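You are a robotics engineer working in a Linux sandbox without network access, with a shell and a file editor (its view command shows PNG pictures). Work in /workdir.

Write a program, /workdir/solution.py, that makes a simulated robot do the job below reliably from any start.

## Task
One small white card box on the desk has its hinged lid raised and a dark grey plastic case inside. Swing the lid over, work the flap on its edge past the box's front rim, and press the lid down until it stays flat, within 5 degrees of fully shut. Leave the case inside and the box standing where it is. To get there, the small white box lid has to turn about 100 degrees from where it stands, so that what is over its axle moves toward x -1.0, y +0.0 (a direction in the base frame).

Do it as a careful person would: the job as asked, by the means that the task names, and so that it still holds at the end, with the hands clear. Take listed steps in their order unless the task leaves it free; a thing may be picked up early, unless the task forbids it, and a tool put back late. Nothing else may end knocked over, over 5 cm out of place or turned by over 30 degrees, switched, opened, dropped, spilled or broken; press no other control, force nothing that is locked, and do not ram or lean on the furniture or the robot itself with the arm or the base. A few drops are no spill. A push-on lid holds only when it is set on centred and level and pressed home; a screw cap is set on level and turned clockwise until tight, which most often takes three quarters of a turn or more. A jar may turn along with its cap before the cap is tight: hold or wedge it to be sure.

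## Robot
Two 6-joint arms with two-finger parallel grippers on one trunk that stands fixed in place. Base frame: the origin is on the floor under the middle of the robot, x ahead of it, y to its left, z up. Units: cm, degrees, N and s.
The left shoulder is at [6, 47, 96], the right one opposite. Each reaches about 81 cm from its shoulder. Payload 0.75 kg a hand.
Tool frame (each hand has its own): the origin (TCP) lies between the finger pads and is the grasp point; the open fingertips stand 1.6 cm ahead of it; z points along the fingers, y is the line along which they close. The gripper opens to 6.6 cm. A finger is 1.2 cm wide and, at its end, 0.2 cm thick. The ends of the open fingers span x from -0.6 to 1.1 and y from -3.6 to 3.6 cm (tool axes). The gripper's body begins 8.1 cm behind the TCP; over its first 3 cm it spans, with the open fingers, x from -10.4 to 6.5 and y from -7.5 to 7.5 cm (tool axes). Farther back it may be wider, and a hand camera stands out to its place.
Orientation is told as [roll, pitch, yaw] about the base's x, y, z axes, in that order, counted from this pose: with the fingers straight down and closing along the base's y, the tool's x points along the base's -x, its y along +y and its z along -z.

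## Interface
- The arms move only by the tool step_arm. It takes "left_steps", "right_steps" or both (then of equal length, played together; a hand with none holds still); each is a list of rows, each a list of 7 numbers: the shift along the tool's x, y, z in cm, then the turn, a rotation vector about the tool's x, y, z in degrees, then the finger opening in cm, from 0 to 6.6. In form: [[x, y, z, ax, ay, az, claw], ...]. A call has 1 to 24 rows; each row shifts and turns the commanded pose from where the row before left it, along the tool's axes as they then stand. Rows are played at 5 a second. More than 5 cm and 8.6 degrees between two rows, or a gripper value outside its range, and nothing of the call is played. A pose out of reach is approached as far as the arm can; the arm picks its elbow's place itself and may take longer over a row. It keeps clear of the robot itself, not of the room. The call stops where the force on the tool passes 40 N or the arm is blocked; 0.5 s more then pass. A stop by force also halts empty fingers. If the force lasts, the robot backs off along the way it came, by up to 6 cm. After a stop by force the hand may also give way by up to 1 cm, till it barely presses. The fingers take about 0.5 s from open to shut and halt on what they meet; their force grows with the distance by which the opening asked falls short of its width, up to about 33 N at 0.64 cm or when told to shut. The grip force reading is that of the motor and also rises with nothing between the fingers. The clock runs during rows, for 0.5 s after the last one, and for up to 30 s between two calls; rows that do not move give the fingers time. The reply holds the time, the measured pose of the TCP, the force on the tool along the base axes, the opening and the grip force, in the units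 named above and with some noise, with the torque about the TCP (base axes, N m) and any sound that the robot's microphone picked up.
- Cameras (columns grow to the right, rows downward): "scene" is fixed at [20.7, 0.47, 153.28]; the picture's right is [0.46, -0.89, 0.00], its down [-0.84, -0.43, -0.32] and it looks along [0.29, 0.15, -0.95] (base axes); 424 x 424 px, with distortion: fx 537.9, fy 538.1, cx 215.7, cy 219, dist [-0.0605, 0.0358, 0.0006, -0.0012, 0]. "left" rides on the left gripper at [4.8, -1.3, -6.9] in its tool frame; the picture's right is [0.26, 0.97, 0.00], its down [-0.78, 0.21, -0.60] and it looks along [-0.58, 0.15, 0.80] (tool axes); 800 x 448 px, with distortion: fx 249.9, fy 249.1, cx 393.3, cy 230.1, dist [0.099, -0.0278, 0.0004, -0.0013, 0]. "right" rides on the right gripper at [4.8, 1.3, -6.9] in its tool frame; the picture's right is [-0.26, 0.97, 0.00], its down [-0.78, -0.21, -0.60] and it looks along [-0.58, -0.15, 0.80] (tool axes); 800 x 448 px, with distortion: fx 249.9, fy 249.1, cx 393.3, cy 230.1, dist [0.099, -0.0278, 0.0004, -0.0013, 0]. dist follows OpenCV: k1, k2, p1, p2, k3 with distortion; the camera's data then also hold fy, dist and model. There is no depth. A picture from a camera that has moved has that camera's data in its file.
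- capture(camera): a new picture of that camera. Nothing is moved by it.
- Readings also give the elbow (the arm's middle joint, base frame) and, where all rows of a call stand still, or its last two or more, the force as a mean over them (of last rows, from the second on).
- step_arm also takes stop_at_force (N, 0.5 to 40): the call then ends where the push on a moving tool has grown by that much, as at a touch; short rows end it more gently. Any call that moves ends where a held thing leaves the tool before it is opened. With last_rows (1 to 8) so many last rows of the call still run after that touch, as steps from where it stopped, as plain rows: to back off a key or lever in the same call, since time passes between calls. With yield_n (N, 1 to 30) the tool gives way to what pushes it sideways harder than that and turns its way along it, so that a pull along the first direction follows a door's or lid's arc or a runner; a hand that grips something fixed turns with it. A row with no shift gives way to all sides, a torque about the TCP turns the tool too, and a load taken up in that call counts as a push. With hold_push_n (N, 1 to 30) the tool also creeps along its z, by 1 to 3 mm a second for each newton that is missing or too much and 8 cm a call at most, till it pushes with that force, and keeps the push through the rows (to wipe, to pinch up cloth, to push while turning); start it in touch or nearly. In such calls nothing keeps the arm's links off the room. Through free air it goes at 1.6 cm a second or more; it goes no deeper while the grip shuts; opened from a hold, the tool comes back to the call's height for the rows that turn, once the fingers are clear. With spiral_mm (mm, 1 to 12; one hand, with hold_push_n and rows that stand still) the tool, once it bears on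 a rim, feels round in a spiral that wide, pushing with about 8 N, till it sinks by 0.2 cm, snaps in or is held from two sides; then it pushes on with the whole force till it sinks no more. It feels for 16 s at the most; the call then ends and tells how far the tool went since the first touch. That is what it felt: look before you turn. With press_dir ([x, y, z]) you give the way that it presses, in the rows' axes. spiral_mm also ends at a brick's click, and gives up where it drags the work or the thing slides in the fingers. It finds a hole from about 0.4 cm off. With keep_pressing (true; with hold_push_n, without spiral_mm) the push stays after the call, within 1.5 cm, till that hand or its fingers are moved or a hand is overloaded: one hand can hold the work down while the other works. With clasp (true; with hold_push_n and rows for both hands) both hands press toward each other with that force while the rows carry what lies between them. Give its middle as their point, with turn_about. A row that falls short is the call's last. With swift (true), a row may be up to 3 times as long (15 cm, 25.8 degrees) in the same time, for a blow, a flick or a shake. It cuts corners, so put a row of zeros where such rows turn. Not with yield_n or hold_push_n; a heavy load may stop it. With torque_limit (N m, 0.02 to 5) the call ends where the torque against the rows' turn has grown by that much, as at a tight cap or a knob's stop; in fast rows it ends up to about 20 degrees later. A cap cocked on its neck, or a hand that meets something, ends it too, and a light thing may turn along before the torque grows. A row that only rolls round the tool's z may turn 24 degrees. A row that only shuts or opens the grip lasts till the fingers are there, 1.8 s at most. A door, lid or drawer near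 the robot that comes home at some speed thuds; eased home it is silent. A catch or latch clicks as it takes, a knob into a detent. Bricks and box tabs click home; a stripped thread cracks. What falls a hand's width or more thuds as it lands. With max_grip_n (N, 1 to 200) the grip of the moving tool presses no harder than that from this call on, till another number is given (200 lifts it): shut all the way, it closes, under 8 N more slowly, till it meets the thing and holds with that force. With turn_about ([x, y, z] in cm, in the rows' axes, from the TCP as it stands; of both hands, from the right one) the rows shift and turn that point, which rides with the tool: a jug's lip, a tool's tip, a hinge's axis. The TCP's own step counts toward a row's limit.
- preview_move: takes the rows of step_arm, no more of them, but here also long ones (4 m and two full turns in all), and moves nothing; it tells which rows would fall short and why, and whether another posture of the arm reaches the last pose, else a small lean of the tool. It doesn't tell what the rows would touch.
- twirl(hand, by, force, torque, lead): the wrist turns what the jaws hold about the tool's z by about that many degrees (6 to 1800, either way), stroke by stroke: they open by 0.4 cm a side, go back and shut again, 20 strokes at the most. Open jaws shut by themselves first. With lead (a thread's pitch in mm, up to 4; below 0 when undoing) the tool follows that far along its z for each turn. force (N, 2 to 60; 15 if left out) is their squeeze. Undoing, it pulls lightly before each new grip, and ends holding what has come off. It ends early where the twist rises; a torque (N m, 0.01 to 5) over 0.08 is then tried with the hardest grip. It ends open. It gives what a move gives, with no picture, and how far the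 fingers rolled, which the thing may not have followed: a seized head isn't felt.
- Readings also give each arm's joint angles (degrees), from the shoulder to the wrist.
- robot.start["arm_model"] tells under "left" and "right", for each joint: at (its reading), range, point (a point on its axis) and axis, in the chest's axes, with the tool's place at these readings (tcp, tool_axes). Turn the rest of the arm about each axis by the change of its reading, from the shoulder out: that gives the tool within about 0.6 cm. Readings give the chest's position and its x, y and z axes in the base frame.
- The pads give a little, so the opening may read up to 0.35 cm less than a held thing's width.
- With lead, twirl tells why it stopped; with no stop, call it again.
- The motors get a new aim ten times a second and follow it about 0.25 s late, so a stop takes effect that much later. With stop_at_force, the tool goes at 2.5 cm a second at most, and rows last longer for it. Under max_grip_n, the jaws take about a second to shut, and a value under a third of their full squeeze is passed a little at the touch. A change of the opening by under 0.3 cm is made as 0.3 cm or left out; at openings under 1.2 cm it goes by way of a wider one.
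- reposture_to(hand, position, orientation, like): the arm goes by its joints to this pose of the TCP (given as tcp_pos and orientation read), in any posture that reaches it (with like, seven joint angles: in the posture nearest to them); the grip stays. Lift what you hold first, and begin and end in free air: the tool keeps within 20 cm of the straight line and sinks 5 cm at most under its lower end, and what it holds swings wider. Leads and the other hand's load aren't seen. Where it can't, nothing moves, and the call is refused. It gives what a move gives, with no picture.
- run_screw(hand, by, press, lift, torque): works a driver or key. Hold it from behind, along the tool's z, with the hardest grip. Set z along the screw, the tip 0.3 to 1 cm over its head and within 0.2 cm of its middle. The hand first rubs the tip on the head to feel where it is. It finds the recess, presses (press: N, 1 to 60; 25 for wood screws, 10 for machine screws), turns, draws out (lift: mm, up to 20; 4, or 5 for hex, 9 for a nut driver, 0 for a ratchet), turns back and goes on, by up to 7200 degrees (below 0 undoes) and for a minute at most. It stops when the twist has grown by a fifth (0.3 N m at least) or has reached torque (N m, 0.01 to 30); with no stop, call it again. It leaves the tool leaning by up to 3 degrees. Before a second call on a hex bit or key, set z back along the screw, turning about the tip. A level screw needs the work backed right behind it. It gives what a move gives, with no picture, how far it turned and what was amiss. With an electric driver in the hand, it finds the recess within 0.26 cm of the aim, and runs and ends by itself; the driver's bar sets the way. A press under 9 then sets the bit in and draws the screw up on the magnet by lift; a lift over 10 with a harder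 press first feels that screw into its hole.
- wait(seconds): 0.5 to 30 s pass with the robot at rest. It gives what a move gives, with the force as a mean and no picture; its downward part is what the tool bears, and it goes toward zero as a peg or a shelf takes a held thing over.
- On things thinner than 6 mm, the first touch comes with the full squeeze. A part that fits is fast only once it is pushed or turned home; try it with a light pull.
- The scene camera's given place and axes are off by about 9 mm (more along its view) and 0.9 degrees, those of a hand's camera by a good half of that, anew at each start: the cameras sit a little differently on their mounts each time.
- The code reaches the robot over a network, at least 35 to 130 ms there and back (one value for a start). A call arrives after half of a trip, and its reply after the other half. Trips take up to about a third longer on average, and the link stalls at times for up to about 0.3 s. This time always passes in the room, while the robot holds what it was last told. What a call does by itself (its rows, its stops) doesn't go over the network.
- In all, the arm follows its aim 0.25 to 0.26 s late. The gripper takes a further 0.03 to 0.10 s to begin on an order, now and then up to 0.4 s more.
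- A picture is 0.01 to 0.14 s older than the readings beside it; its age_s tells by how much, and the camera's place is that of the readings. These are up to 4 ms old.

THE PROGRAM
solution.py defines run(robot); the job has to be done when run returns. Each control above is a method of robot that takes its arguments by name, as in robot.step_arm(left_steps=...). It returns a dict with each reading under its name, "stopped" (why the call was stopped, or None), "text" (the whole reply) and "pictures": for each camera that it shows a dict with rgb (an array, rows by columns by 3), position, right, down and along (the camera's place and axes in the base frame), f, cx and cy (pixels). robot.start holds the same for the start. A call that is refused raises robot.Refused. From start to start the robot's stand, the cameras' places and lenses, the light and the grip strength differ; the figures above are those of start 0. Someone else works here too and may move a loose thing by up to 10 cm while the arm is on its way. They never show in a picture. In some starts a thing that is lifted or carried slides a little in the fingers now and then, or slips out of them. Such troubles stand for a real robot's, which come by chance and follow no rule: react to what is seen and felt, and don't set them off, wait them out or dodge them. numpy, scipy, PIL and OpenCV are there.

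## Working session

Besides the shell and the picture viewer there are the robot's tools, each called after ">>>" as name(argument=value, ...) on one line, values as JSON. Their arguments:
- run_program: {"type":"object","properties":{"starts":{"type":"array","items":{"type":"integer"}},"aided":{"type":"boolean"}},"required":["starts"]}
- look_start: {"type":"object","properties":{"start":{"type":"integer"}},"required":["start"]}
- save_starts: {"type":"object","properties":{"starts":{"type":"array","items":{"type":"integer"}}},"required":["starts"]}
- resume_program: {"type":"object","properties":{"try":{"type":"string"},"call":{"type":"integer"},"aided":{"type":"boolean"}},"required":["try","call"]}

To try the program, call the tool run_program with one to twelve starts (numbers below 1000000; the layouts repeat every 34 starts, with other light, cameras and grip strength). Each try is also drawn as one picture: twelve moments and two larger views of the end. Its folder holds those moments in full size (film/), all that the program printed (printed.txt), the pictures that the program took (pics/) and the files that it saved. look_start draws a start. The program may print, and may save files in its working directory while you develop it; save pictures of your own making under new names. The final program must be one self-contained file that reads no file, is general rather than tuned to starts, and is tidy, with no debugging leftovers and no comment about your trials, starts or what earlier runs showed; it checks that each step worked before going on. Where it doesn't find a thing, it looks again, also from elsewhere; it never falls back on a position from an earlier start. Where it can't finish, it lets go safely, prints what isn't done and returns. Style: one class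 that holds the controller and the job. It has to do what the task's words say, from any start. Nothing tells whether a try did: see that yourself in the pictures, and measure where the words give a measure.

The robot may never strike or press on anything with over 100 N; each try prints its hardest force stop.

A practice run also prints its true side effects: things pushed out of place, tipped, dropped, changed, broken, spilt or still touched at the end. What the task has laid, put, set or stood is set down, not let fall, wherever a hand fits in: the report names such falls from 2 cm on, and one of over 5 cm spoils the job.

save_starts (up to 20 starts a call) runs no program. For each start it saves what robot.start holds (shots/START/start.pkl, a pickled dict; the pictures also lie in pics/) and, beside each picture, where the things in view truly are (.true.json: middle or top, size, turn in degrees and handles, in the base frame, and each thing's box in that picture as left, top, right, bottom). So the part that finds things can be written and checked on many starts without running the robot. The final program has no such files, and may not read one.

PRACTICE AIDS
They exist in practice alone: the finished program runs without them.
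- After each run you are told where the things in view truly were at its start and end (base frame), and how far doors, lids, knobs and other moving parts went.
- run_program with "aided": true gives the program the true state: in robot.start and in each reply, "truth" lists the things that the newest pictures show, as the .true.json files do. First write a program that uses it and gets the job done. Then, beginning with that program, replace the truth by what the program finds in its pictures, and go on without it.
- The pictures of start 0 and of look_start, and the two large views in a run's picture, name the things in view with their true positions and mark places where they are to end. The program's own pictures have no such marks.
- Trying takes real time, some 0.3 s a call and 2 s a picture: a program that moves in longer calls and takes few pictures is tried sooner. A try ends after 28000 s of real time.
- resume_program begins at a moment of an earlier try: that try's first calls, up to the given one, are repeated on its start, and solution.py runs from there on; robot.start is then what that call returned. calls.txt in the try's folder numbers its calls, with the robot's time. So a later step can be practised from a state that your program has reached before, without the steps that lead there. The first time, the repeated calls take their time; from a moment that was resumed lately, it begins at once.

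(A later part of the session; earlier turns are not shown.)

```bash
cd /workdir; python3 -c "
import json,pickle
for i in range(20,34):
    T={t['name']:t for t in json.load(open(f'shots/{i}/pics/000_scene.true.json'))['things']}
    d=pickle.load(open(f'shots/{i}/start.pkl','rb'))
    b=T['small white box'];l=T['small white box lid'];f=T['small white box tuck flap'];c=T.get('brown camera box')
    print(i,b['centre'],b['size'],b['yaw'],'lid',l['now'],'flap',f['now'],'brown',c and c['centre'],'cam',d['pictures']['scene']['position'],d['pictures']['scene']['f'])
import cv2,scipy,numpy;print(cv2.__version__,scipy.__version__,numpy.__version__)
try:
    import matplotlib;print('mpl')
except Exception as e: print(e)
"
mkdir -p dev; cat > dev/lib0.py <<'EOF'
import numpy as np, cv2, pickle, json
from scipy.spatial.transform import Rotation as Rot
R0=np.diag([-1.,1,-1])
def ori2R(o): return Rot.from_euler('xyz',o,degrees=True).as_matrix()@R0
def R2ori(R): return Rot.from_matrix(R@R0).as_euler('xyz',degrees=True)
def unit(v):
    v=np.array(v,float); return v/np.linalg.norm(v)
def frame(z,x=None,y=None):
    z=unit(z)
    if x is not None:
        x=np.array(x,float); x=unit(x-z*(x@z)); y=np.cross(z,x)
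    else:
        y=np.array(y,float); y=unit(y-z*(y@z)); x=np.cross(y,z)
    return np.c_[x,y,z]
class X:
    def __init__(s,robot):
        s.r=robot; s.last=robot.start; s.n=0
        s.cmd={h:s.pose(h) for h in('left','right')}
        s.grip={h:float(min(6.6,max(0,s.last[h+'_gripper_width']))) for h in('left','right')}
        s.log=[]
    def pose(s,h): return np.array(s.last[h+'_tcp_pos'],float),ori2R(s.last[h+'_orientation'])
    def rows(s,h,p,R=None,g=None,step=3.,n=None):
        p0,Ra=s.cmd[h]; R=Ra if R is None else R; g=s.grip[h] if g is None else g
        p=np.array(p,float); rv=Rot.from_matrix(Ra.T@R).as_rotvec()
        if n is None: n=int(max(1,np.ceil(np.linalg.norm(p-p0)/step),np.ceil(np.degrees(np.linalg.norm(rv))/8)))
        out=[];Rk=Ra
        for k in range(n):
            out.append([*map(float,Rk.T@(p-p0)/n),*map(float,np.degrees(rv)/n),float(g)])
            Rk=Rk@Rot.from_rotvec(rv/n).as_matrix()
        return out,(p,R),g
    def go(s,h,p,R=None,g=None,step=3.,n=None,**kw):
        rows,c,g=s.rows(h,p,R,g,step,n)
        for i in range(0,len(rows),24):
            s.last=s.r.step_arm(**{h+'_steps':rows[i:i+24]},**kw)
        s.cmd[h]=c; s.grip[h]=g
        s.show(h)
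        return s.last
    def show(s,h):
        p,R=s.pose(h)
        print(f"t={s.last['t']:.1f}",h,'cmd',np.round(s.cmd[h][0],2),'err',np.round(p-s.cmd[h][0],2),'rerr',np.round(np.degrees(Rot.from_matrix(R@s.cmd[h][1].T).as_rotvec()),1),'F',s.last[h+'_force'],'w',s.last[h+'_gripper_width'],s.last['stopped'] or '',list(s.last.get('pictures',{})), [l for l in s.last['text'].split('\n') if 'sound' in l.lower() or 'heard' in l.lower()] or '')
    def truth(s,d=None):
        d=d or s.last
        t=d.get('truth')
        if t is None: return {}
        if isinstance(t,dict): t=t.get('things',t)
        return {a['name']:a for a in t}
    def tell(s,d=None):
        T=s.truth(d); b=T.get('small white box',{});l=T.get('small white box lid',{});f=T.get('small white box tuck flap',{})
        print('      box',b.get('centre'),b.get('yaw'),b.get('tilt'),'lid',l.get('now'),'flap',f.get('now'),f.get('pivot'),f.get('centre'))
    def snap(s,cam,tag=''):
        d=s.r.capture(camera=cam); s.n+=1
        pickle.dump(d,open(f'snap_{s.n:02d}_{cam}{tag}.pkl','wb'))
        return d
EOF
cat > dev/e1.py <<'EOF'
def run(robot):
    x=X(robot)
    print(type(robot.start['truth']), str(robot.start['truth'])[:300])
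    T=x.truth(); H=np.array(T['small white box lid']['pivot'])
    print([m for m in dir(robot) if not m.startswith('_')])
    # right hand: side observer
    Rr=frame([0.25,0.75,-0.6],x=[0,0,1.])
    Rl=frame([0.2,-0.6,-0.75],x=[0,0,1.])
    for h,R,p in(('left',Rl,H+[2.5,1,12]),('right',Rr,H+[-7,-16,6])):
      for sgn in (1,-1):
        RR=R@np.diag([sgn,sgn,1])
        rows,_,_=x.rows(h,p,RR)
        try: print(h,sgn,len(rows),robot.preview_move(**{h+'_steps':x.rows(h,p,RR,n=20)[0]})['text'])
        except Exception as e: print('ex',e)
    p,R=x.cmd['left']
    x.go('left',p+[0,0,2]); print(x.last['text']); print(x.last.keys())
    for k in range(3): x.go('left',p+[0,0,2])
    x.go('left',p,g=0)
    d=x.snap('left'); print(d.keys(), d['text'])
    x.go('right',x.cmd['right'][0],g=0)
    d=x.snap('right')
    d=x.snap('scene')
EOF
cat > dev/mk.sh <<'EOF'
#!/bin/bash
cd /workdir/dev; cat "$@" > /workdir/solution.py; python3 -m py_compile /workdir/solution.py
EOF
chmod +x dev/mk.sh; dev/mk.sh lib0.py e1.py
```

```text
20 [45.4, 1.0, 71.9] [9.2, 6.2, 2.5] -90.0 lid 99.6 flap -36.6 brown [50.5, 0.1, 73.0] cam [ 20.2    4.55 154.17] 537.1
21 [45.4, -4.0, 71.9] [9.2, 6.2, 2.5] -90.0 lid 99.6 flap -36.6 brown [50.5, -4.9, 73.0] cam [ 13.43   4.92 152.06] 537.9
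22 [45.4, 1.0, 71.9] [9.2, 6.2, 2.5] -90.0 lid 99.6 flap -36.6 brown [50.5, 0.1, 73.0] cam [ 32.11   8.13 155.13] 537.9
23 [45.4, -4.0, 71.9] [9.2, 6.2, 2.5] -90.0 lid 99.6 flap -36.6 brown [50.5, -4.9, 73.0] cam [ 21.85  -5.72 158.  ] 504.1
24 [45.4, 1.0, 71.9] [9.2, 6.2, 2.5] -90.0 lid 99.6 flap -36.6 brown [50.5, 0.1, 73.0] cam [ 17.27 -20.41 151.63] 537.9
25 [45.4, -4.0, 71.9] [9.2, 6.2, 2.5] -90.0 lid 99.6 flap -36.6 brown [50.5, -4.9, 73.0] cam [ 19.07  -1.91 154.16] 537.9
26 [45.4, 1.0, 71.9] [9.2, 6.2, 2.5] -90.0 lid 99.6 flap -36.6 brown [50.5, 0.1, 73.0] cam [ 19.19 -13.66 155.19] 537.9
27 [45.4, 1.0, 71.9] [9.2, 6.2, 2.5] -90.0 lid 99.6 flap -36.6 brown [50.5, 0.1, 73.0] cam [  8.06   4.79 150.33] 537.9
28 [45.4, 1.0, 71.9] [9.2, 6.2, 2.5] -90.0 lid 99.6 flap -36.6 brown [50.5, 0.1, 73.0] cam [ 24.4   -4.28 154.88] 537.9
29 [45.4, 1.0, 71.9] [9.2, 6.2, 2.5] -90.0 lid 99.6 flap -36.6 brown [50.5, 0.1, 73.0] cam [ 16.05  10.48 152.76] 537.9
30 [45.4, 1.0, 71.9] [9.2, 6.2, 2.5] -90.0 lid 99.6 flap -36.6 brown [50.5, 0.1, 73.0] cam [ 12.83  -1.53 152.25] 537.9
31 [45.4, 1.0, 71.9] [9.2, 6.2, 2.5] -90.0 lid 99.6 flap -36.6 brown [50.5, 0.1, 73.0] cam [ 10.32  -2.87 151.36] 537.9
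32 [45.4, 1.0, 71.9] [9.2, 6.2, 2.5] -90.0 lid 99.6 flap -36.6 brown [50.5, 0.1, 73.0] cam [ 19.23  12.91 153.  ] 537.9
33 [45.4, 1.0, 71.9] [9.2, 6.2, 2.5] -90.0 lid 99.6 flap -36.6 brown None cam [  9.53   3.26 150.92] 537.9
4.12.0 1.16.1 2.3.5
No module named 'matplotlib'
```

>>> run_program(starts=[0], aided=true)

```text
start 0: the program ran to its end; ended at 7 s after 13 calls; force stops 0; side effects: none; picture: runs/004_start0/film.png
truly, at the start (base frame, cm): small white box lid middle [54.0, 6.1, 76.4], turned to 99.6 degrees (shut 0.0, open 150.0); small white box tuck flap middle [54.1, 6.1, 79.5], turned to -36.6 degrees (shut -40.0, open 20.0); board case middle [50.5, 6.0, 72.0], turned -90.0 degrees; small white box middle [50.4, 6.0, 71.9], turned -90.0 degrees; brown camera box middle [55.5, 5.1, 73.0], turned -91.0 degrees; brown camera box lid middle [57.0, 5.1, 73.0], turned to -0.0 degrees (shut 0.0, open 150.0); desk crank middle [40.7, 9.6, 60.2], turned to -0.0 degrees (shut 0.0, open 14400.0); headphones middle [69.6, -3.9, 74.4], turned -90.0 degrees; right ear cup middle [66.7, 3.1, 75.6], turned to 0.0 degrees (shut 0.0, open 25.0); computer mouse middle [45.8, 35.5, 59.0], turned -77.0 degrees; left ear cup middle [72.5, 3.1, 75.6], turned to -0.0 degrees (shut 0.0, open -25.0); mouse mat middle [48.9, 35.4, 56.9], turned -90.0 degrees; headphone pouch middle [74.5, 0.8, 71.2], turned -90.0 degrees
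truly, at the end (base frame, cm): small white box lid middle [54.0, 6.1, 76.4], turned to 99.6 degrees (shut 0.0, open 150.0); small white box tuck flap middle [54.1, 6.1, 79.5], turned to -36.6 degrees (shut -40.0, open 20.0); board case middle [50.5, 6.0, 72.0], turned -90.0 degrees; small white box middle [50.4, 6.0, 71.9], turned -90.0 degrees; brown camera box middle [55.5, 5.1, 73.0], turned -91.0 degrees; brown camera box lid middle [57.0, 5.1, 73.0], turned to -0.0 degrees (shut 0.0, open 150.0); desk crank middle [40.7, 9.6, 60.2], turned to -0.0 degrees (shut 0.0, open 14400.0); headphones middle [69.6, -3.9, 74.4], turned -90.0 degrees; right ear cup middle [66.7, 3.1, 75.6], turned to 0.0 degrees (shut 0.0, open 25.0); computer mouse middle [45.8, 35.5, 59.0], turned -77.0 degrees; left ear cup middle [72.5, 3.1, 75.6], turned to -0.0 degrees (shut 0.0, open -25.0); mouse mat middle [48.9, 35.4, 56.9], turned -90.0 degrees; headphone pouch middle [74.5, 0.8, 71.2], turned -90.0 degrees
truly, parts that move: small white box lid turns from 0 (shut) to 150 (open) degrees: 99.6 at the start, 99.6 to 99.6 on the way, 99.6 at the end; small white box tuck flap turns from -40 (shut) to 20 (open) degrees: -36.6 at the start, -36.6 to -36.6 on the way, -36.6 at the end; brown camera box lid turns from 0 (shut) to 150 (open) degrees: -0 at the start, -0 to -0 on the way, -0 at the end; desk crank turns from 0 (shut) to 14400 (open) degrees: -0 at the start, -0 to -0 on the way, -0 at the end; right ear cup turns from 0 (shut) to 25 (open) degrees: 0 at the start, 0 to 0 on the way, 0 at the end; left ear cup turns from 0 (shut) to -25 (open) degrees: -0 at the start, -0 to -0 on the way, -0 at the end
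<class 'list'> [{'name': 'small white box lid', 'centre': [54.0, 6.1, 76.4], 'handles': [[54.5, 6.1, 79.4]], 'moves': 'turns', 'axis': [0.0, 1.0, 0.0], 'pivot': [53.5, 6.1, 73.3], 'now': 99.6, 'shut_open': [0.0, 150.0]}, {'name': 'small white box tuck flap', 'centre': [54.1, 6.1, 79.5], 'moves': 'turns', 'axis': [
['Refused', 'start']
left 1 15 every row is in reach
left -1 11 every row is in reach
right 1 15 every row is in reach
right -1 11 every row is in reach
t=1.4 left cmd [36.97 19.62 97.89] err [-0.21  0.14 -1.05] rerr [ 0.9  1.  -0. ] F [-2.6, 3.4, -8.4] w 6.59  [] 
t: 1.4
left_tcp_pos: [36.76, 19.76, 96.84]
left_orientation: [1.4, 1.5, -0.1]
left_force: [-2.6, 3.4, -8.4]
left_torque: [-0.34, -0.22, 0.02]
left_gripper_width: 6.59
left_grasp_force: 0.1
left_joint angles: [41.6, 13.2, 0.0, 90.4, 0.0, 78.5, 41.4]
left_elbow: [15.51, 38.59, 123.81]
right_tcp_pos: [38.78, -15.48, 94.71]
right_orientation: [-0.3, 0.6, 0.0]
right_force: [4.2, 5.4, 1.7]
right_torque: [-0.29, 0.2, 0.0]
right_gripper_width: 6.59
right_grasp_force: 0.1
right_joint angles: [43.8, 21.5, 0.0, 82.1, 0.2, 77.1, 43.7]
right_elbow: [17.89, -35.5, 121.71]
left joints allow a turn about the tool's z of: [210.0, -130.0]
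chest position: [0.0, -0.0, 95.98]
chest axes: [[1.0, 0.0, 0.0], [0.0, 1.0, 0.0], [0.0, 0.0, 1.0]]
dict_keys(['stopped', 'text', 't', 'left_tcp_pos', 'left_orientation', 'left_force', 'left_torque', 'left_gripper_width', 'left_grasp_force', 'left_joint angles', 'left_elbow', 'right_tcp_pos', 'right_orientation', 'right_force', 'right_torque', 'right_gripper_width', 'right_grasp_force', 'right_joint angles', 'right_elbow', "left joints allow a turn about the tool's z of", 'chest position', 'chest axes', 'truth', 'pictures'])
t=2.2 left cmd [36.97 19.62 97.89] err [-0.2   0.15 -0.98] rerr [ 0.9  0.9 -0. ] F [-2.9, 2.5, -8.4] w 6.59  [] 
t=3.1 left cmd [36.97 19.62 97.89] err [-0.19  0.13 -0.94] rerr [ 0.8  0.9 -0. ] F [-2.6, 3.0, -7.3] w 6.59  [] 
t=3.9 left cmd [36.97 19.62 97.89] err [-0.17  0.09 -0.94] rerr [ 0.8  0.9 -0. ] F [-1.8, 3.7, -6.9] w 6.59  [] 
t=4.8 left cmd [36.97 19.62 95.89] err [ 0.06 -0.09  0.32] rerr [-0.  -0.2 -0. ] F [6.5, -5.3, 5.8] w 0.0  [] 
dict_keys(['stopped', 'text', 'taken', 'truth', 'pictures']) taken
t=6.2 right cmd [ 38.74 -15.51  94.72] err [ 0.01  0.04 -0.03] rerr [ 0.2 -0.1 -0. ] F [5.2, 5.7, 2.8] w 0.0  []
```

```bash
cd /workdir; ls -R runs/004_start0 | head -40; cat runs/004_start0/calls.txt; cat runs/004_start0/pics/*left.json
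```

```text
runs/004_start0:
calls.txt
film
film.png
pics
printed.txt
snap_01_left.pkl
snap_02_right.pkl
snap_03_scene.pkl
solution.py

runs/004_start0/film:
00_0s.png
01_0s.png
02_6s.png
03_6s.png
04_6s.png
05_6s.png
06_6s.png
07_6s.png
08_6s.png
09_6s.png
10_7s.png
11_7s.png

runs/004_start0/pics:
000_left.json
000_left.png
000_right.json
000_right.png
000_scene.json
000_scene.png
010_left.json
010_left.png
013_right.json
013_right.png
014_scene.json
014_scene.png
1 0.1 s preview_move
2 0.2 s preview_move
3 0.4 s preview_move
4 0.5 s preview_move
5 1.4 s step_arm
6 2.2 s step_arm
7 3.1 s step_arm
8 3.9 s step_arm
9 4.8 s step_arm
10 4.9 s capture
11 6.2 s step_arm
12 6.3 s capture
13 6.5 s capture
{"position": [32.28, 18.27, 102.91], "right": [-0.2569, 0.9663, 0.0112], "down": [0.7812, 0.2009, 0.591], "along": [0.5689, 0.1607, -0.8066], "f": 249.9, "cx": 393.3, "cy": 230.1, "fy": 249.1, "dist": [0.099, -0.0278, 0.0004, -0.0013, 0], "model": "radial", "age_s": 0.047}{"position": [32.36, 18.21, 103.18], "right": [-0.2566, 0.9665, 0.0068], "down": [0.7782, 0.2024, 0.5945], "along": [0.5731, 0.1578, -0.8041], "f": 249.9, "cx": 393.3, "cy": 230.1, "fy": 249.1, "dist": [0.099, -0.0278, 0.0004, -0.0013, 0], "model": "radial", "age_s": 0.037}
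```

View /workdir/runs/004_start0/film.png

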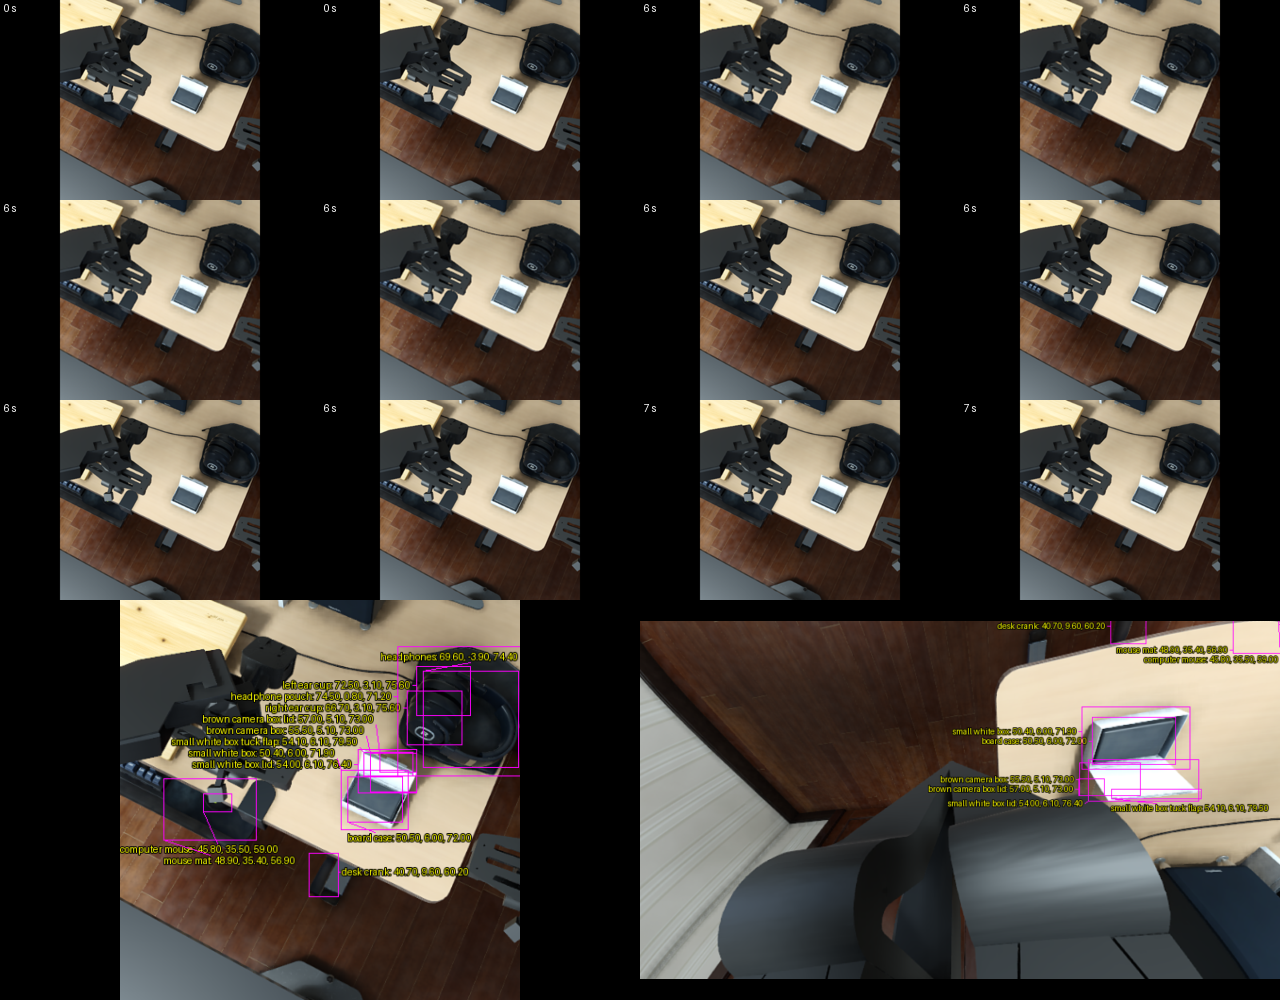

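```bash
cd /workdir; cat > dev/e2.py <<'EOF'
def run(robot):
    x=X(robot)
    # right camera looks along +y at the left hand
    cam=robot.start['pictures']['right']
    p,R=x.pose('right')
    Rc=R.T@np.c_[cam['right'],cam['down'],cam['along']]; pc=R.T@(cam['position']-p)
    C=frame([0.3,1,-0.25],y=[0,0,-1.])   # camera axes wanted
    Rr=C@Rc.T
    target=np.array([40,6,92.])
    pcam=target-C[:,2]*19-C[:,1]*(-5)
    x.go('left',[40,14,95],R0,g=0)
    x.go('right',pcam-Rr@pc,Rr,g=6.6)
    for yaw,g in((0,0),(-45,0),(-80,0),(-80,3),(-80,6.6),(0,6.6)):
        x.go('left',target,ori2R([0,0,yaw]),g=g)
        x.go('left',target,n=3)
        x.snap('right')
    x.snap('scene')
EOF
dev/mk.sh lib0.py e2.py
```

```text
(no output)
```

>>> run_program(starts=[0], aided=true)

```text
start 0: the program ran to its end; ended at 24 s after 21 calls; force stops 0; side effects: none; picture: runs/005_start0/film.png
truly, at the start (base frame, cm): small white box lid middle [54.0, 6.1, 76.4], turned to 99.6 degrees (shut 0.0, open 150.0); small white box tuck flap middle [54.1, 6.1, 79.5], turned to -36.6 degrees (shut -40.0, open 20.0); board case middle [50.5, 6.0, 72.0], turned -90.0 degrees; small white box middle [50.4, 6.0, 71.9], turned -90.0 degrees; brown camera box middle [55.5, 5.1, 73.0], turned -91.0 degrees; brown camera box lid middle [57.0, 5.1, 73.0], turned to -0.0 degrees (shut 0.0, open 150.0); desk crank middle [40.7, 9.6, 60.2], turned to -0.0 degrees (shut 0.0, open 14400.0); headphones middle [69.6, -3.9, 74.4], turned -90.0 degrees; right ear cup middle [66.7, 3.1, 75.6], turned to 0.0 degrees (shut 0.0, open 25.0); computer mouse middle [45.8, 35.5, 59.0], turned -77.0 degrees; left ear cup middle [72.5, 3.1, 75.6], turned to -0.0 degrees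 (shut 0.0, open -25.0); mouse mat middle [48.9, 35.4, 56.9], turned -90.0 degrees; headphone pouch middle [74.5, 0.8, 71.2], turned -90.0 degrees
truly, at the end (base frame, cm): small white box lid middle [54.0, 6.1, 76.4], turned to 99.6 degrees (shut 0.0, open 150.0); small white box tuck flap middle [54.1, 6.1, 79.5], turned to -36.6 degrees (shut -40.0, open 20.0); board case middle [50.5, 6.0, 72.0], turned -90.0 degrees; small white box middle [50.4, 6.0, 71.9], turned -90.0 degrees; brown camera box middle [55.5, 5.1, 73.0], turned -91.0 degrees; right ear cup middle [66.7, 3.1, 75.6], turned to 0.0 degrees (shut 0.0, open 25.0); desk crank middle [40.7, 9.6, 60.2], turned to -0.0 degrees (shut 0.0, open 14400.0); right clamp knob middle [42.7, 23.7, 63.7], turned to 0.0 degrees (shut 0.0, open 90.0); headphones middle [69.6, -3.9, 74.4], turned -90.0 degrees; left ear cup middle [72.5, 3.1, 75.6], turned to -0.0 degrees (shut 0.0, open -25.0); headphone pouch middle [74.5, 0.8, 71.2], turned -90.0 degrees; computer mouse middle [45.8, 35.5, 59.0], turned -77.0 degrees
truly, parts that move: small white box lid turns from 0 (shut) to 150 (open) degrees: 99.6 at the start, 99.6 to 99.6 on the way, 99.6 at the end; small white box tuck flap turns from -40 (shut) to 20 (open) degrees: -36.6 at the start, -36.6 to -36.6 on the way, -36.6 at the end; brown camera box lid turns from 0 (shut) to 150 (open) degrees: -0 at the start, -0 to -0 on the way, -0 at the end; desk crank turns from 0 (shut) to 14400 (open) degrees: -0 at the start, -0 to -0 on the way, -0 at the end; right ear cup turns from 0 (shut) to 25 (open) degrees: 0 at the start, 0 to 0 on the way, 0 at the end; left ear cup turns from 0 (shut) to -25 (open) degrees: -0 at the start, -0 to -0 on the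 way, -0 at the end; right clamp knob turns from 0 (shut) to 90 (open) degrees: 0 at the start, 0 to 0 on the way, 0 at the end
t=1.2 left cmd [40. 14. 95.] err [-0.15  0.2   0.24] rerr [-0.1 -0.3  0.1] F [-13.5, 14.4, -4.6] w 0.0  [] 
t=5.3 right cmd [36.77 -4.85 89.74] err [ 0.04 -0.    0.45] rerr [-0.3 -0.2  0.1] F [-5.5, -7.3, 10.0] w 6.59  [] 
t=6.6 left cmd [40.  6. 92.] err [-0.02  0.37  0.16] rerr [ 0.1 -0.2  0. ] F [-14.6, 19.4, -4.9] w 0.0  [] 
t=7.8 left cmd [40.  6. 92.] err [0.02 0.3  0.15] rerr [ 0.1 -0.3  0. ] F [-15.5, 19.3, -4.0] w 0.0  [] 
t=9.8 left cmd [40.  6. 92.] err [0.02 0.09 0.2 ] rerr [-0.1 -0.3  0.1] F [-14.0, 16.7, -4.3] w 0.0  [] 
t=11.1 left cmd [40.  6. 92.] err [0.02 0.07 0.21] rerr [-0.2 -0.2  0. ] F [-13.9, 15.6, -2.7] w 0.0  [] 
t=12.9 left cmd [40.  6. 92.] err [0.1  0.08 0.22] rerr [-0.  -0.4  0.4] F [-17.1, 20.1, -4.4] w 0.0  [] 
t=14.1 left cmd [40.  6. 92.] err [0.11 0.06 0.24] rerr [-0.1 -0.4  0.3] F [-15.1, 19.3, -3.6] w 0.0  [] 
t=15.3 left cmd [40.  6. 92.] err [0.11 0.   0.22] rerr [-0.1 -0.4  0. ] F [-13.8, 17.2, -3.6] w 3.01  [] 
t=16.6 left cmd [40.  6. 92.] err [ 0.12 -0.01  0.23] rerr [-0.1 -0.4  0. ] F [-13.6, 15.5, -4.1] w 3.01  [] 
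t=17.8 left cmd [40.  6. 92.] err [0.05 0.07 0.23] rerr [ 0.2 -0.1 -0. ] F [-17.1, 20.3, -5.2] w 6.59  [] 
t=19.0 left cmd [40.  6. 92.] err [0.06 0.05 0.25] rerr [ 0.1 -0.1 -0. ] F [-15.9, 18.8, -4.3] w 6.59  [] 
t=22.0 left cmd [40.  6. 92.] err [0.1  0.05 0.22] rerr [ 0.3 -0.2 -0.1] F [-0.2, 1.1, 3.3] w 6.59  [] 
t=23.3 left cmd [40.  6. 92.] err [0.1  0.05 0.2 ] rerr [ 0.3 -0.2  0.1] F [-0.1, 0.4, 3.5] w 6.59  []
```

```bash
cd /workdir; cat > dev/mont.py <<'EOF'
import sys
from PIL import Image, ImageDraw
def mont(files,cols=2,out='/tmp/m.png',crop=None,scale=1):
    ims=[]
    for f in files:
        im=Image.open(f).convert('RGB')
        if crop: im=im.crop(crop)
        if scale!=1: im=im.resize((int(im.width*scale),int(im.height*scale)),Image.BICUBIC)
        ImageDraw.Draw(im).text((3,3),'/'.join(f.split('/')[-3::2]),fill=(255,255,0))
        ims.append(im)
    w=max(i.width for i in ims);h=max(i.height for i in ims)
    W=Image.new('RGB',(w*cols,h*((len(ims)+cols-1)//cols)))
    for i,im in enumerate(ims): W.paste(im,((i%cols)*w,(i//cols)*h))
    W.save(out)
if __name__=='__main__':
    a=sys.argv[1:]; cols=int(a[0]); crop=None; scale=1
    a=a[1:]
    if ',' in a[0]: crop=tuple(map(int,a[0].split(','))); a=a[1:]
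    if a[0].startswith('x'): scale=float(a[0][1:]); a=a[1:]
    mont(a,cols,crop=crop,scale=scale)
EOF
python3 dev/mont.py 2 $(ls runs/005_start0/pics/*right.png | tail -6)
```

```text
(no output)
```

View /tmp/m.png

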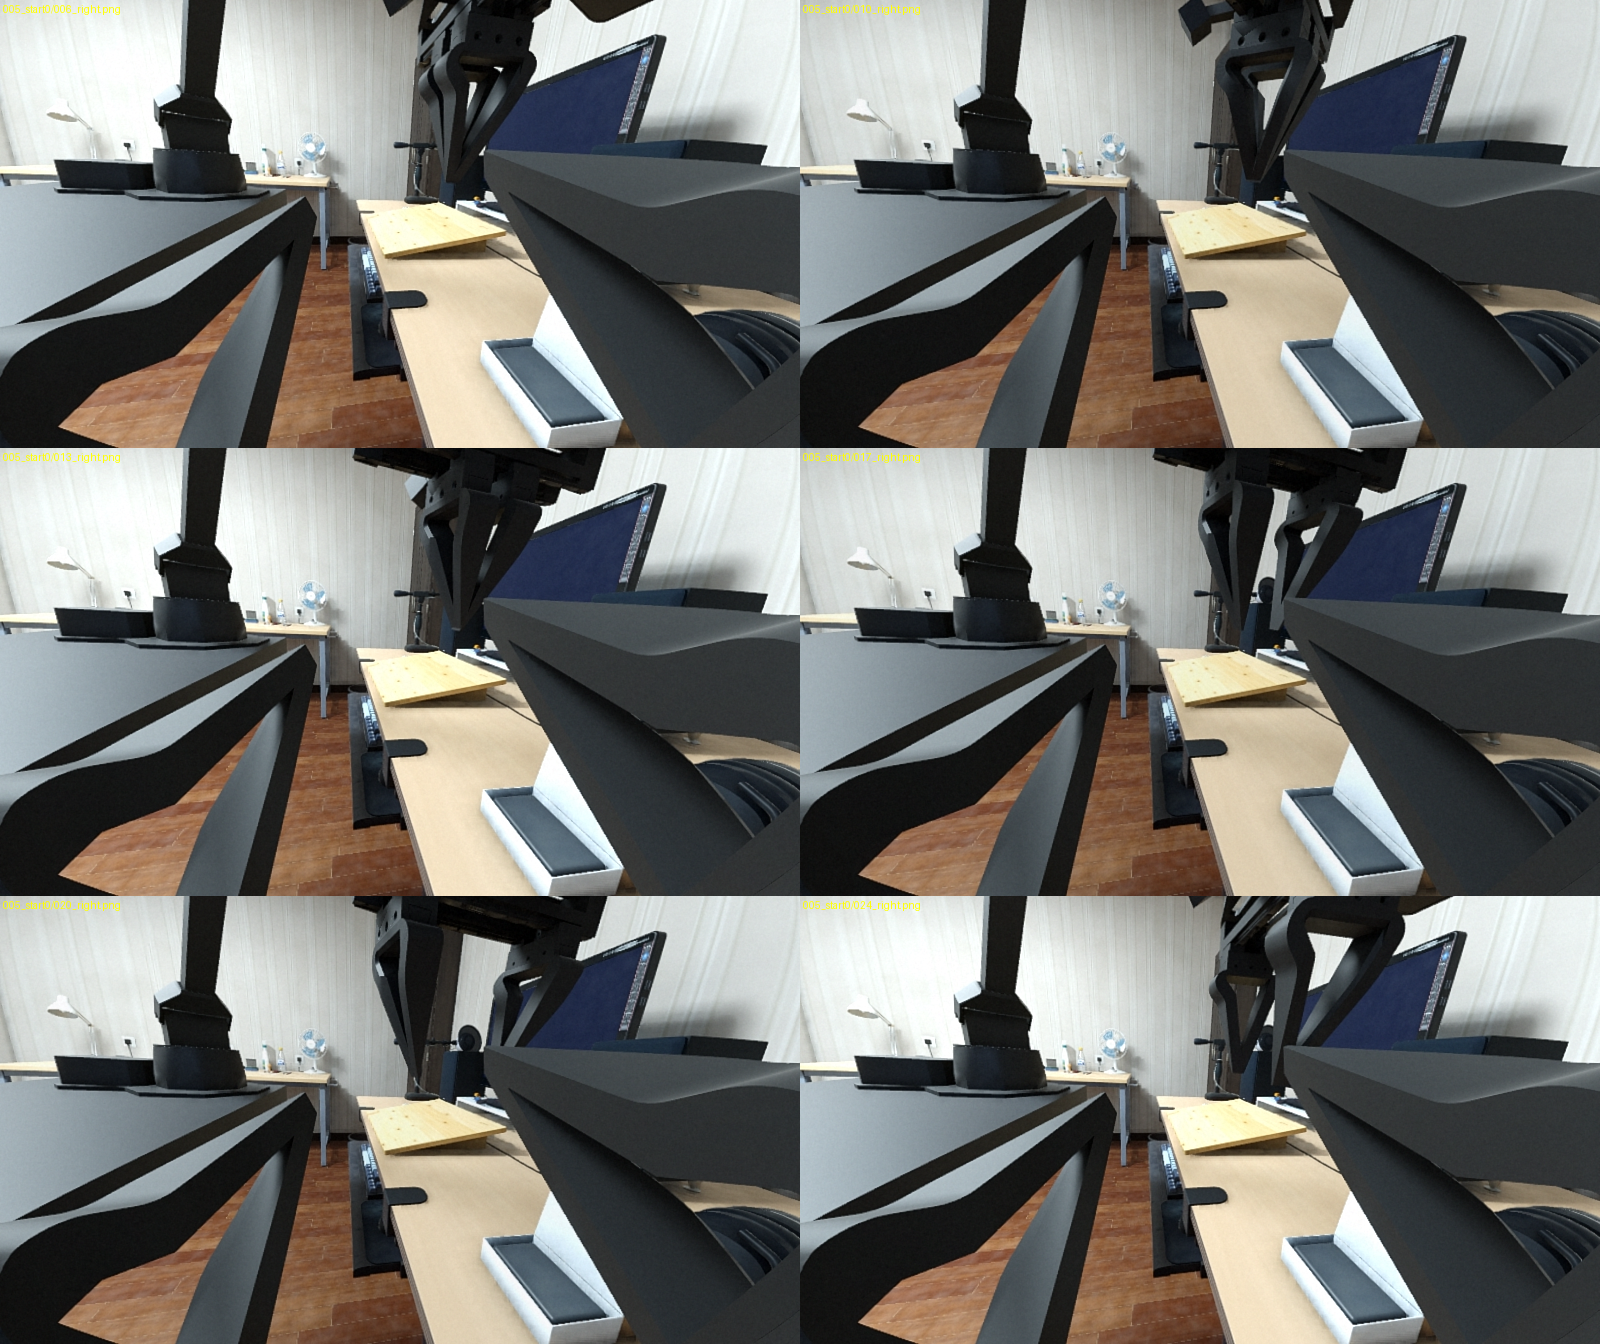

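```bash
cd /workdir; python3 - <<'EOF'
from PIL import Image
import glob, numpy as np
fs=sorted(glob.glob('runs/005_start0/pics/*right.png'))[-6:]
W=Image.new('RGB',(1650,630))
for i,k in enumerate((0,2,4)):
    im=np.array(Image.open(fs[k]).convert('RGB').crop((370,0,553,210)))/255.
    W.paste(Image.fromarray((im**0.5*255).astype('uint8')).resize((549,630),Image.BICUBIC),(i*550,0))
W.save('/tmp/m.png')
EOF
cat > dev/e3.py <<'EOF'
def run(robot):
    x=X(robot)
    T=x.truth(); H=np.array(T['small white box lid']['pivot'])
    cam=robot.start['pictures']['right']
    p,R=x.pose('right')
    Rc=R.T@np.c_[cam['right'],cam['down'],cam['along']]; pc=R.T@(cam['position']-p)
    Rr=frame([0.1,0.9,-0.45],x=[0,0,1.])
    x.go('right',H+[-4,-14,12],Rr,g=6.6)
    x.go('right',H+[-4,-9,1.5],Rr,g=6.6)
    Rl=frame([0.0,-0.6,-0.8],x=[0,0,1.])
    def tip(t,**k): x.go('left',np.array(t)-1.6*Rl[:,2],Rl,g=0,**k)
    tip(H+[4,2,12]); x.snap('left'); x.snap('right')
    tip(H+[3.0,0,4.8]); x.snap('left'); x.tell(x.snap('right'))
    for a in (100,85,70,55,40):
        r=np.radians(a); tip(H+[-4.8*np.cos(r)+0.3*np.sin(r),0,4.8*np.sin(r)+0.3*np.cos(r)],step=0.5)
        x.tell(x.snap('right'))
    x.snap('left')
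    tip(H+[-2,0,9]); x.tell(x.snap('right'))
    x.last=robot.wait(seconds=3); x.tell(x.snap('right'))
EOF
dev/mk.sh lib0.py e3.py
```

```text
(no output)
```

View /tmp/m.png

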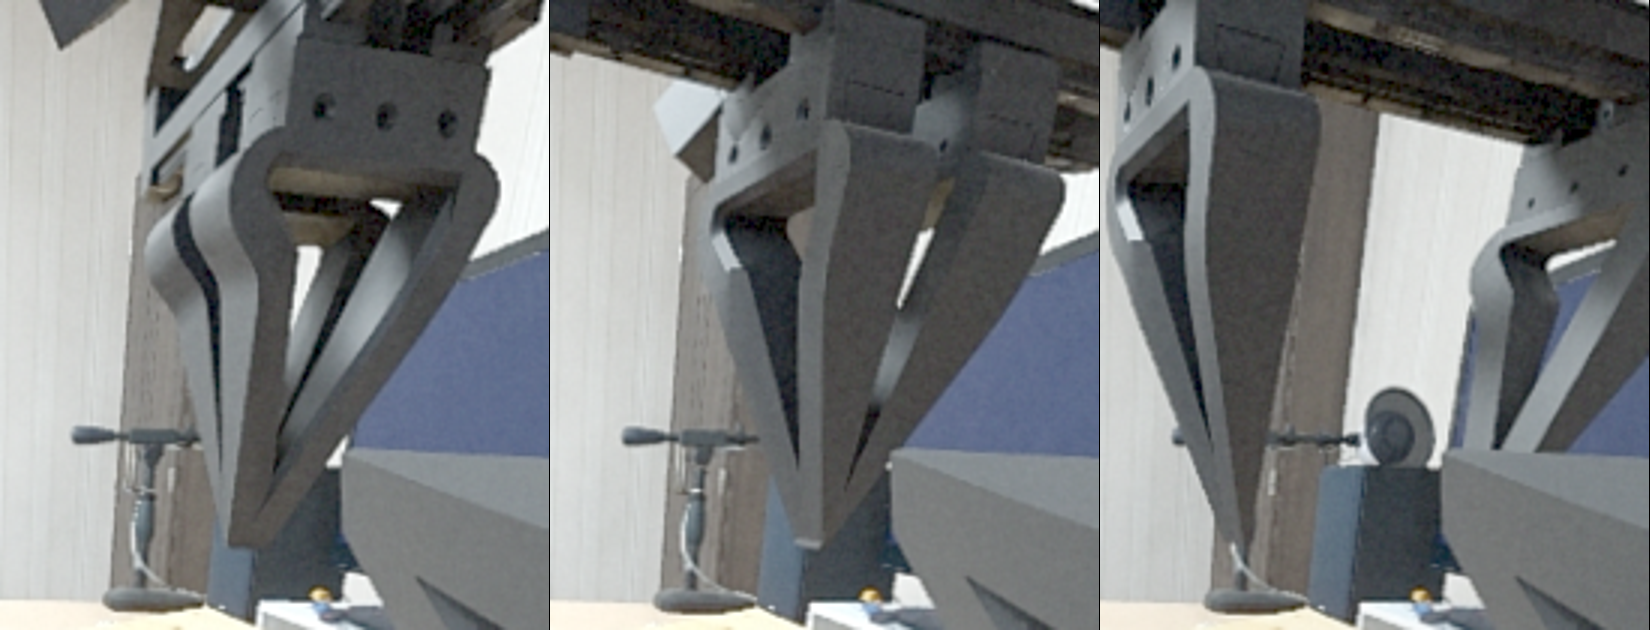

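>>> run_program(starts=[0], aided=true)

```text
start 0: the program ran to its end; ended at 22 s after 23 calls; force stops 0; side effects: none; picture: runs/006_start0/film.png
truly, at the start (base frame, cm): small white box lid middle [54.0, 6.1, 76.4], turned to 99.6 degrees (shut 0.0, open 150.0); small white box tuck flap middle [54.1, 6.1, 79.5], turned to -36.6 degrees (shut -40.0, open 20.0); board case middle [50.5, 6.0, 72.0], turned -90.0 degrees; small white box middle [50.4, 6.0, 71.9], turned -90.0 degrees; brown camera box middle [55.5, 5.1, 73.0], turned -91.0 degrees; brown camera box lid middle [57.0, 5.1, 73.0], turned to -0.0 degrees (shut 0.0, open 150.0); desk crank middle [40.7, 9.6, 60.2], turned to -0.0 degrees (shut 0.0, open 14400.0); headphones middle [69.6, -3.9, 74.4], turned -90.0 degrees; right ear cup middle [66.7, 3.1, 75.6], turned to 0.0 degrees (shut 0.0, open 25.0); computer mouse middle [45.8, 35.5, 59.0], turned -77.0 degrees; left ear cup middle [72.5, 3.1, 75.6], turned to -0.0 degrees (shut 0.0, open -25.0); mouse mat middle [48.9, 35.4, 56.9], turned -90.0 degrees; headphone pouch middle [74.5, 0.8, 71.2], turned -90.0 degrees
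truly, at the end (base frame, cm): small white box lid middle [50.3, 6.1, 74.1], turned to 14.3 degrees (shut 0.0, open 150.0); small white box tuck flap middle [47.2, 6.0, 74.4], turned to -36.8 degrees (shut -40.0, open 20.0); board case middle [50.4, 6.0, 72.0], turned -89.0 degrees; small white box middle [50.2, 6.1, 71.9], turned -89.0 degrees; brown camera box middle [55.4, 5.1, 73.0], turned -91.0 degrees; brown camera box lid middle [56.9, 5.1, 73.0], turned to -0.0 degrees (shut 0.0, open 150.0); right ear cup middle [66.7, 3.1, 75.6], turned to 0.0 degrees (shut 0.0, open 25.0); desk crank middle [40.7, 9.6, 60.2], turned to -0.0 degrees (shut 0.0, open 14400.0); headphones middle [69.6, -3.9, 74.4], turned -90.0 degrees; left ear cup middle [72.5, 3.1, 75.6], turned to -0.0 degrees (shut 0.0, open -25.0); headphone pouch middle [74.5, 0.8, 71.2], turned -90.0 degrees; computer mouse middle [45.8, 35.5, 59.0], turned -77.0 degrees; right speaker grille middle [81.1, 28.3, 84.9], turned -91.0 degrees; mouse mat middle [48.9, 35.4, 56.9], turned -90.0 degrees; right speaker middle [89.8, 28.2, 83.6], turned -91.0 degrees
truly, parts that move: small white box lid turns from 0 (shut) to 150 (open) degrees: 99.6 at the start, 14.3 to 99.6 on the way, 14.3 at the end; small white box tuck flap turns from -40 (shut) to 20 (open) degrees: -36.6 at the start, -36.8 to -36.6 on the way, -36.8 at the end; brown camera box lid turns from 0 (shut) to 150 (open) degrees: -0 at the start, -0 to -0 on the way, -0 at the end; desk crank turns from 0 (shut) to 14400 (open) degrees: -0 at the start, -0 to -0 on the way, -0 at the end; right ear cup turns from 0 (shut) to 25 (open) degrees: 0 at the start, 0 to 0 on the way, 0 at the end; left ear cup turns from 0 (shut) to -25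 (open) degrees: -0 at the start, -0 to -0 on the way, -0 at the end; right key slides from 0 (shut) to 4 (open) mm: -0 at the start, -0 to -0 on the way, -0 at the end
t=3.4 right cmd [49.5 -7.9 85.3] err [0.24 0.1  0.84] rerr [ 0.3 -1.   0.4] F [4.9, 1.2, 4.4] w 6.59  [] 
t=4.8 right cmd [49.5 -2.9 74.8] err [-0.03 -0.04  0.43] rerr [-0.1 -0.1  0.2] F [-14.2, -9.8, 9.4] w 6.59  [] 
t=7.9 left cmd [57.5   9.06 86.58] err [-0.33  0.06  0.26] rerr [ 0.4  0.2 -0.7] F [-26.7, 13.7, 1.7] w 0.0  [] 
t=9.4 left cmd [56.5   7.06 79.38] err [0.27 0.03 0.79] rerr [-0.1 -0.5 -0.1] F [8.2, -4.0, 4.4] w 0.0  [] 
      box [50.4, 6.0, 71.9] -90.0 0 lid 99.6 flap -36.6 [54.5, 6.1, 79.1] [54.1, 6.1, 79.5]
t=11.2 left cmd [54.63  7.06 79.25] err [-0.3   0.36 -2.03] rerr [ 1.   1.6 -0.1] F [26.8, -14.0, -9.3] w 0.0  [] 
      box [50.4, 6.0, 71.9] -90.0 0 lid 74.6 flap -36.8 [51.9, 6.0, 78.9] [51.4, 6.0, 79.1]
t=12.6 left cmd [53.38  7.06 79.39] err [-0.3   0.38 -2.03] rerr [ 1.1  1.5 -0.1] F [24.3, -13.7, -7.6] w 0.0  [] 
      box [50.4, 6.0, 71.9] -90.0 0 lid 63.2 flap -36.8 [50.8, 6.1, 78.5] [50.3, 6.0, 78.6]
t=14.0 left cmd [52.14  7.06 79.19] err [-0.2   0.23 -1.83] rerr [ 1.   1.5 -0.1] F [24.5, -13.3, -9.2] w 0.0  [] 
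      box [50.3, 6.0, 71.9] -89.0 0 lid 47.3 flap -36.8 [49.5, 6.0, 77.6] [48.9, 6.0, 77.5]
t=15.4 left cmd [50.99  7.06 78.68] err [-0.26  0.34 -1.81] rerr [ 1.   1.5 -0.1] F [21.2, -11.8, -8.2] w 0.0  [] 
      box [50.3, 6.0, 71.9] -89.0 0 lid 27.6 flap -36.8 [48.2, 6.0, 76.0] [47.7, 6.0, 75.8]
t=16.8 left cmd [50.02  7.06 77.9 ] err [-0.22  0.27 -1.68] rerr [ 1.   1.4 -0.1] F [20.0, -12.1, -7.7] w 0.0  [] 
      box [50.2, 6.1, 71.9] -89.0 0 lid 14.3 flap -36.8 [47.7, 6.0, 74.7] [47.2, 6.0, 74.4]
t=18.2 left cmd [51.5   7.06 83.58] err [-0.67  0.12 -2.33] rerr [ 1.2  1.7 -0.2] F [-4.2, 1.3, -8.1] w 0.0  [] 
      box [50.2, 6.1, 71.9] -89.0 0 lid 14.3 flap -36.8 [47.7, 6.0, 74.7] [47.2, 6.0, 74.4]
      box [50.2, 6.1, 71.9] -89.0 0 lid 14.3 flap -36.8 [47.7, 6.0, 74.7] [47.2, 6.0, 74.4]
```

```bash
cd /workdir; ls runs/006_start0/pics/*png; cd runs/006_start0/pics; python3 ../../../dev/mont.py 2 $(ls $PWD/*left.png | tail -3) $(ls $PWD/*right.png | sed -n '3p;6p;10p')
```

```text
runs/006_start0/pics/000_left.png
runs/006_start0/pics/000_right.png
runs/006_start0/pics/000_scene.png
runs/006_start0/pics/005_left.png
runs/006_start0/pics/006_right.png
runs/006_start0/pics/008_left.png
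runs/006_start0/pics/009_right.png
runs/006_start0/pics/011_right.png
runs/006_start0/pics/013_right.png
runs/006_start0/pics/016_right.png
runs/006_start0/pics/018_right.png
runs/006_start0/pics/020_right.png
runs/006_start0/pics/021_left.png
runs/006_start0/pics/023_right.png
runs/006_start0/pics/026_right.png
```

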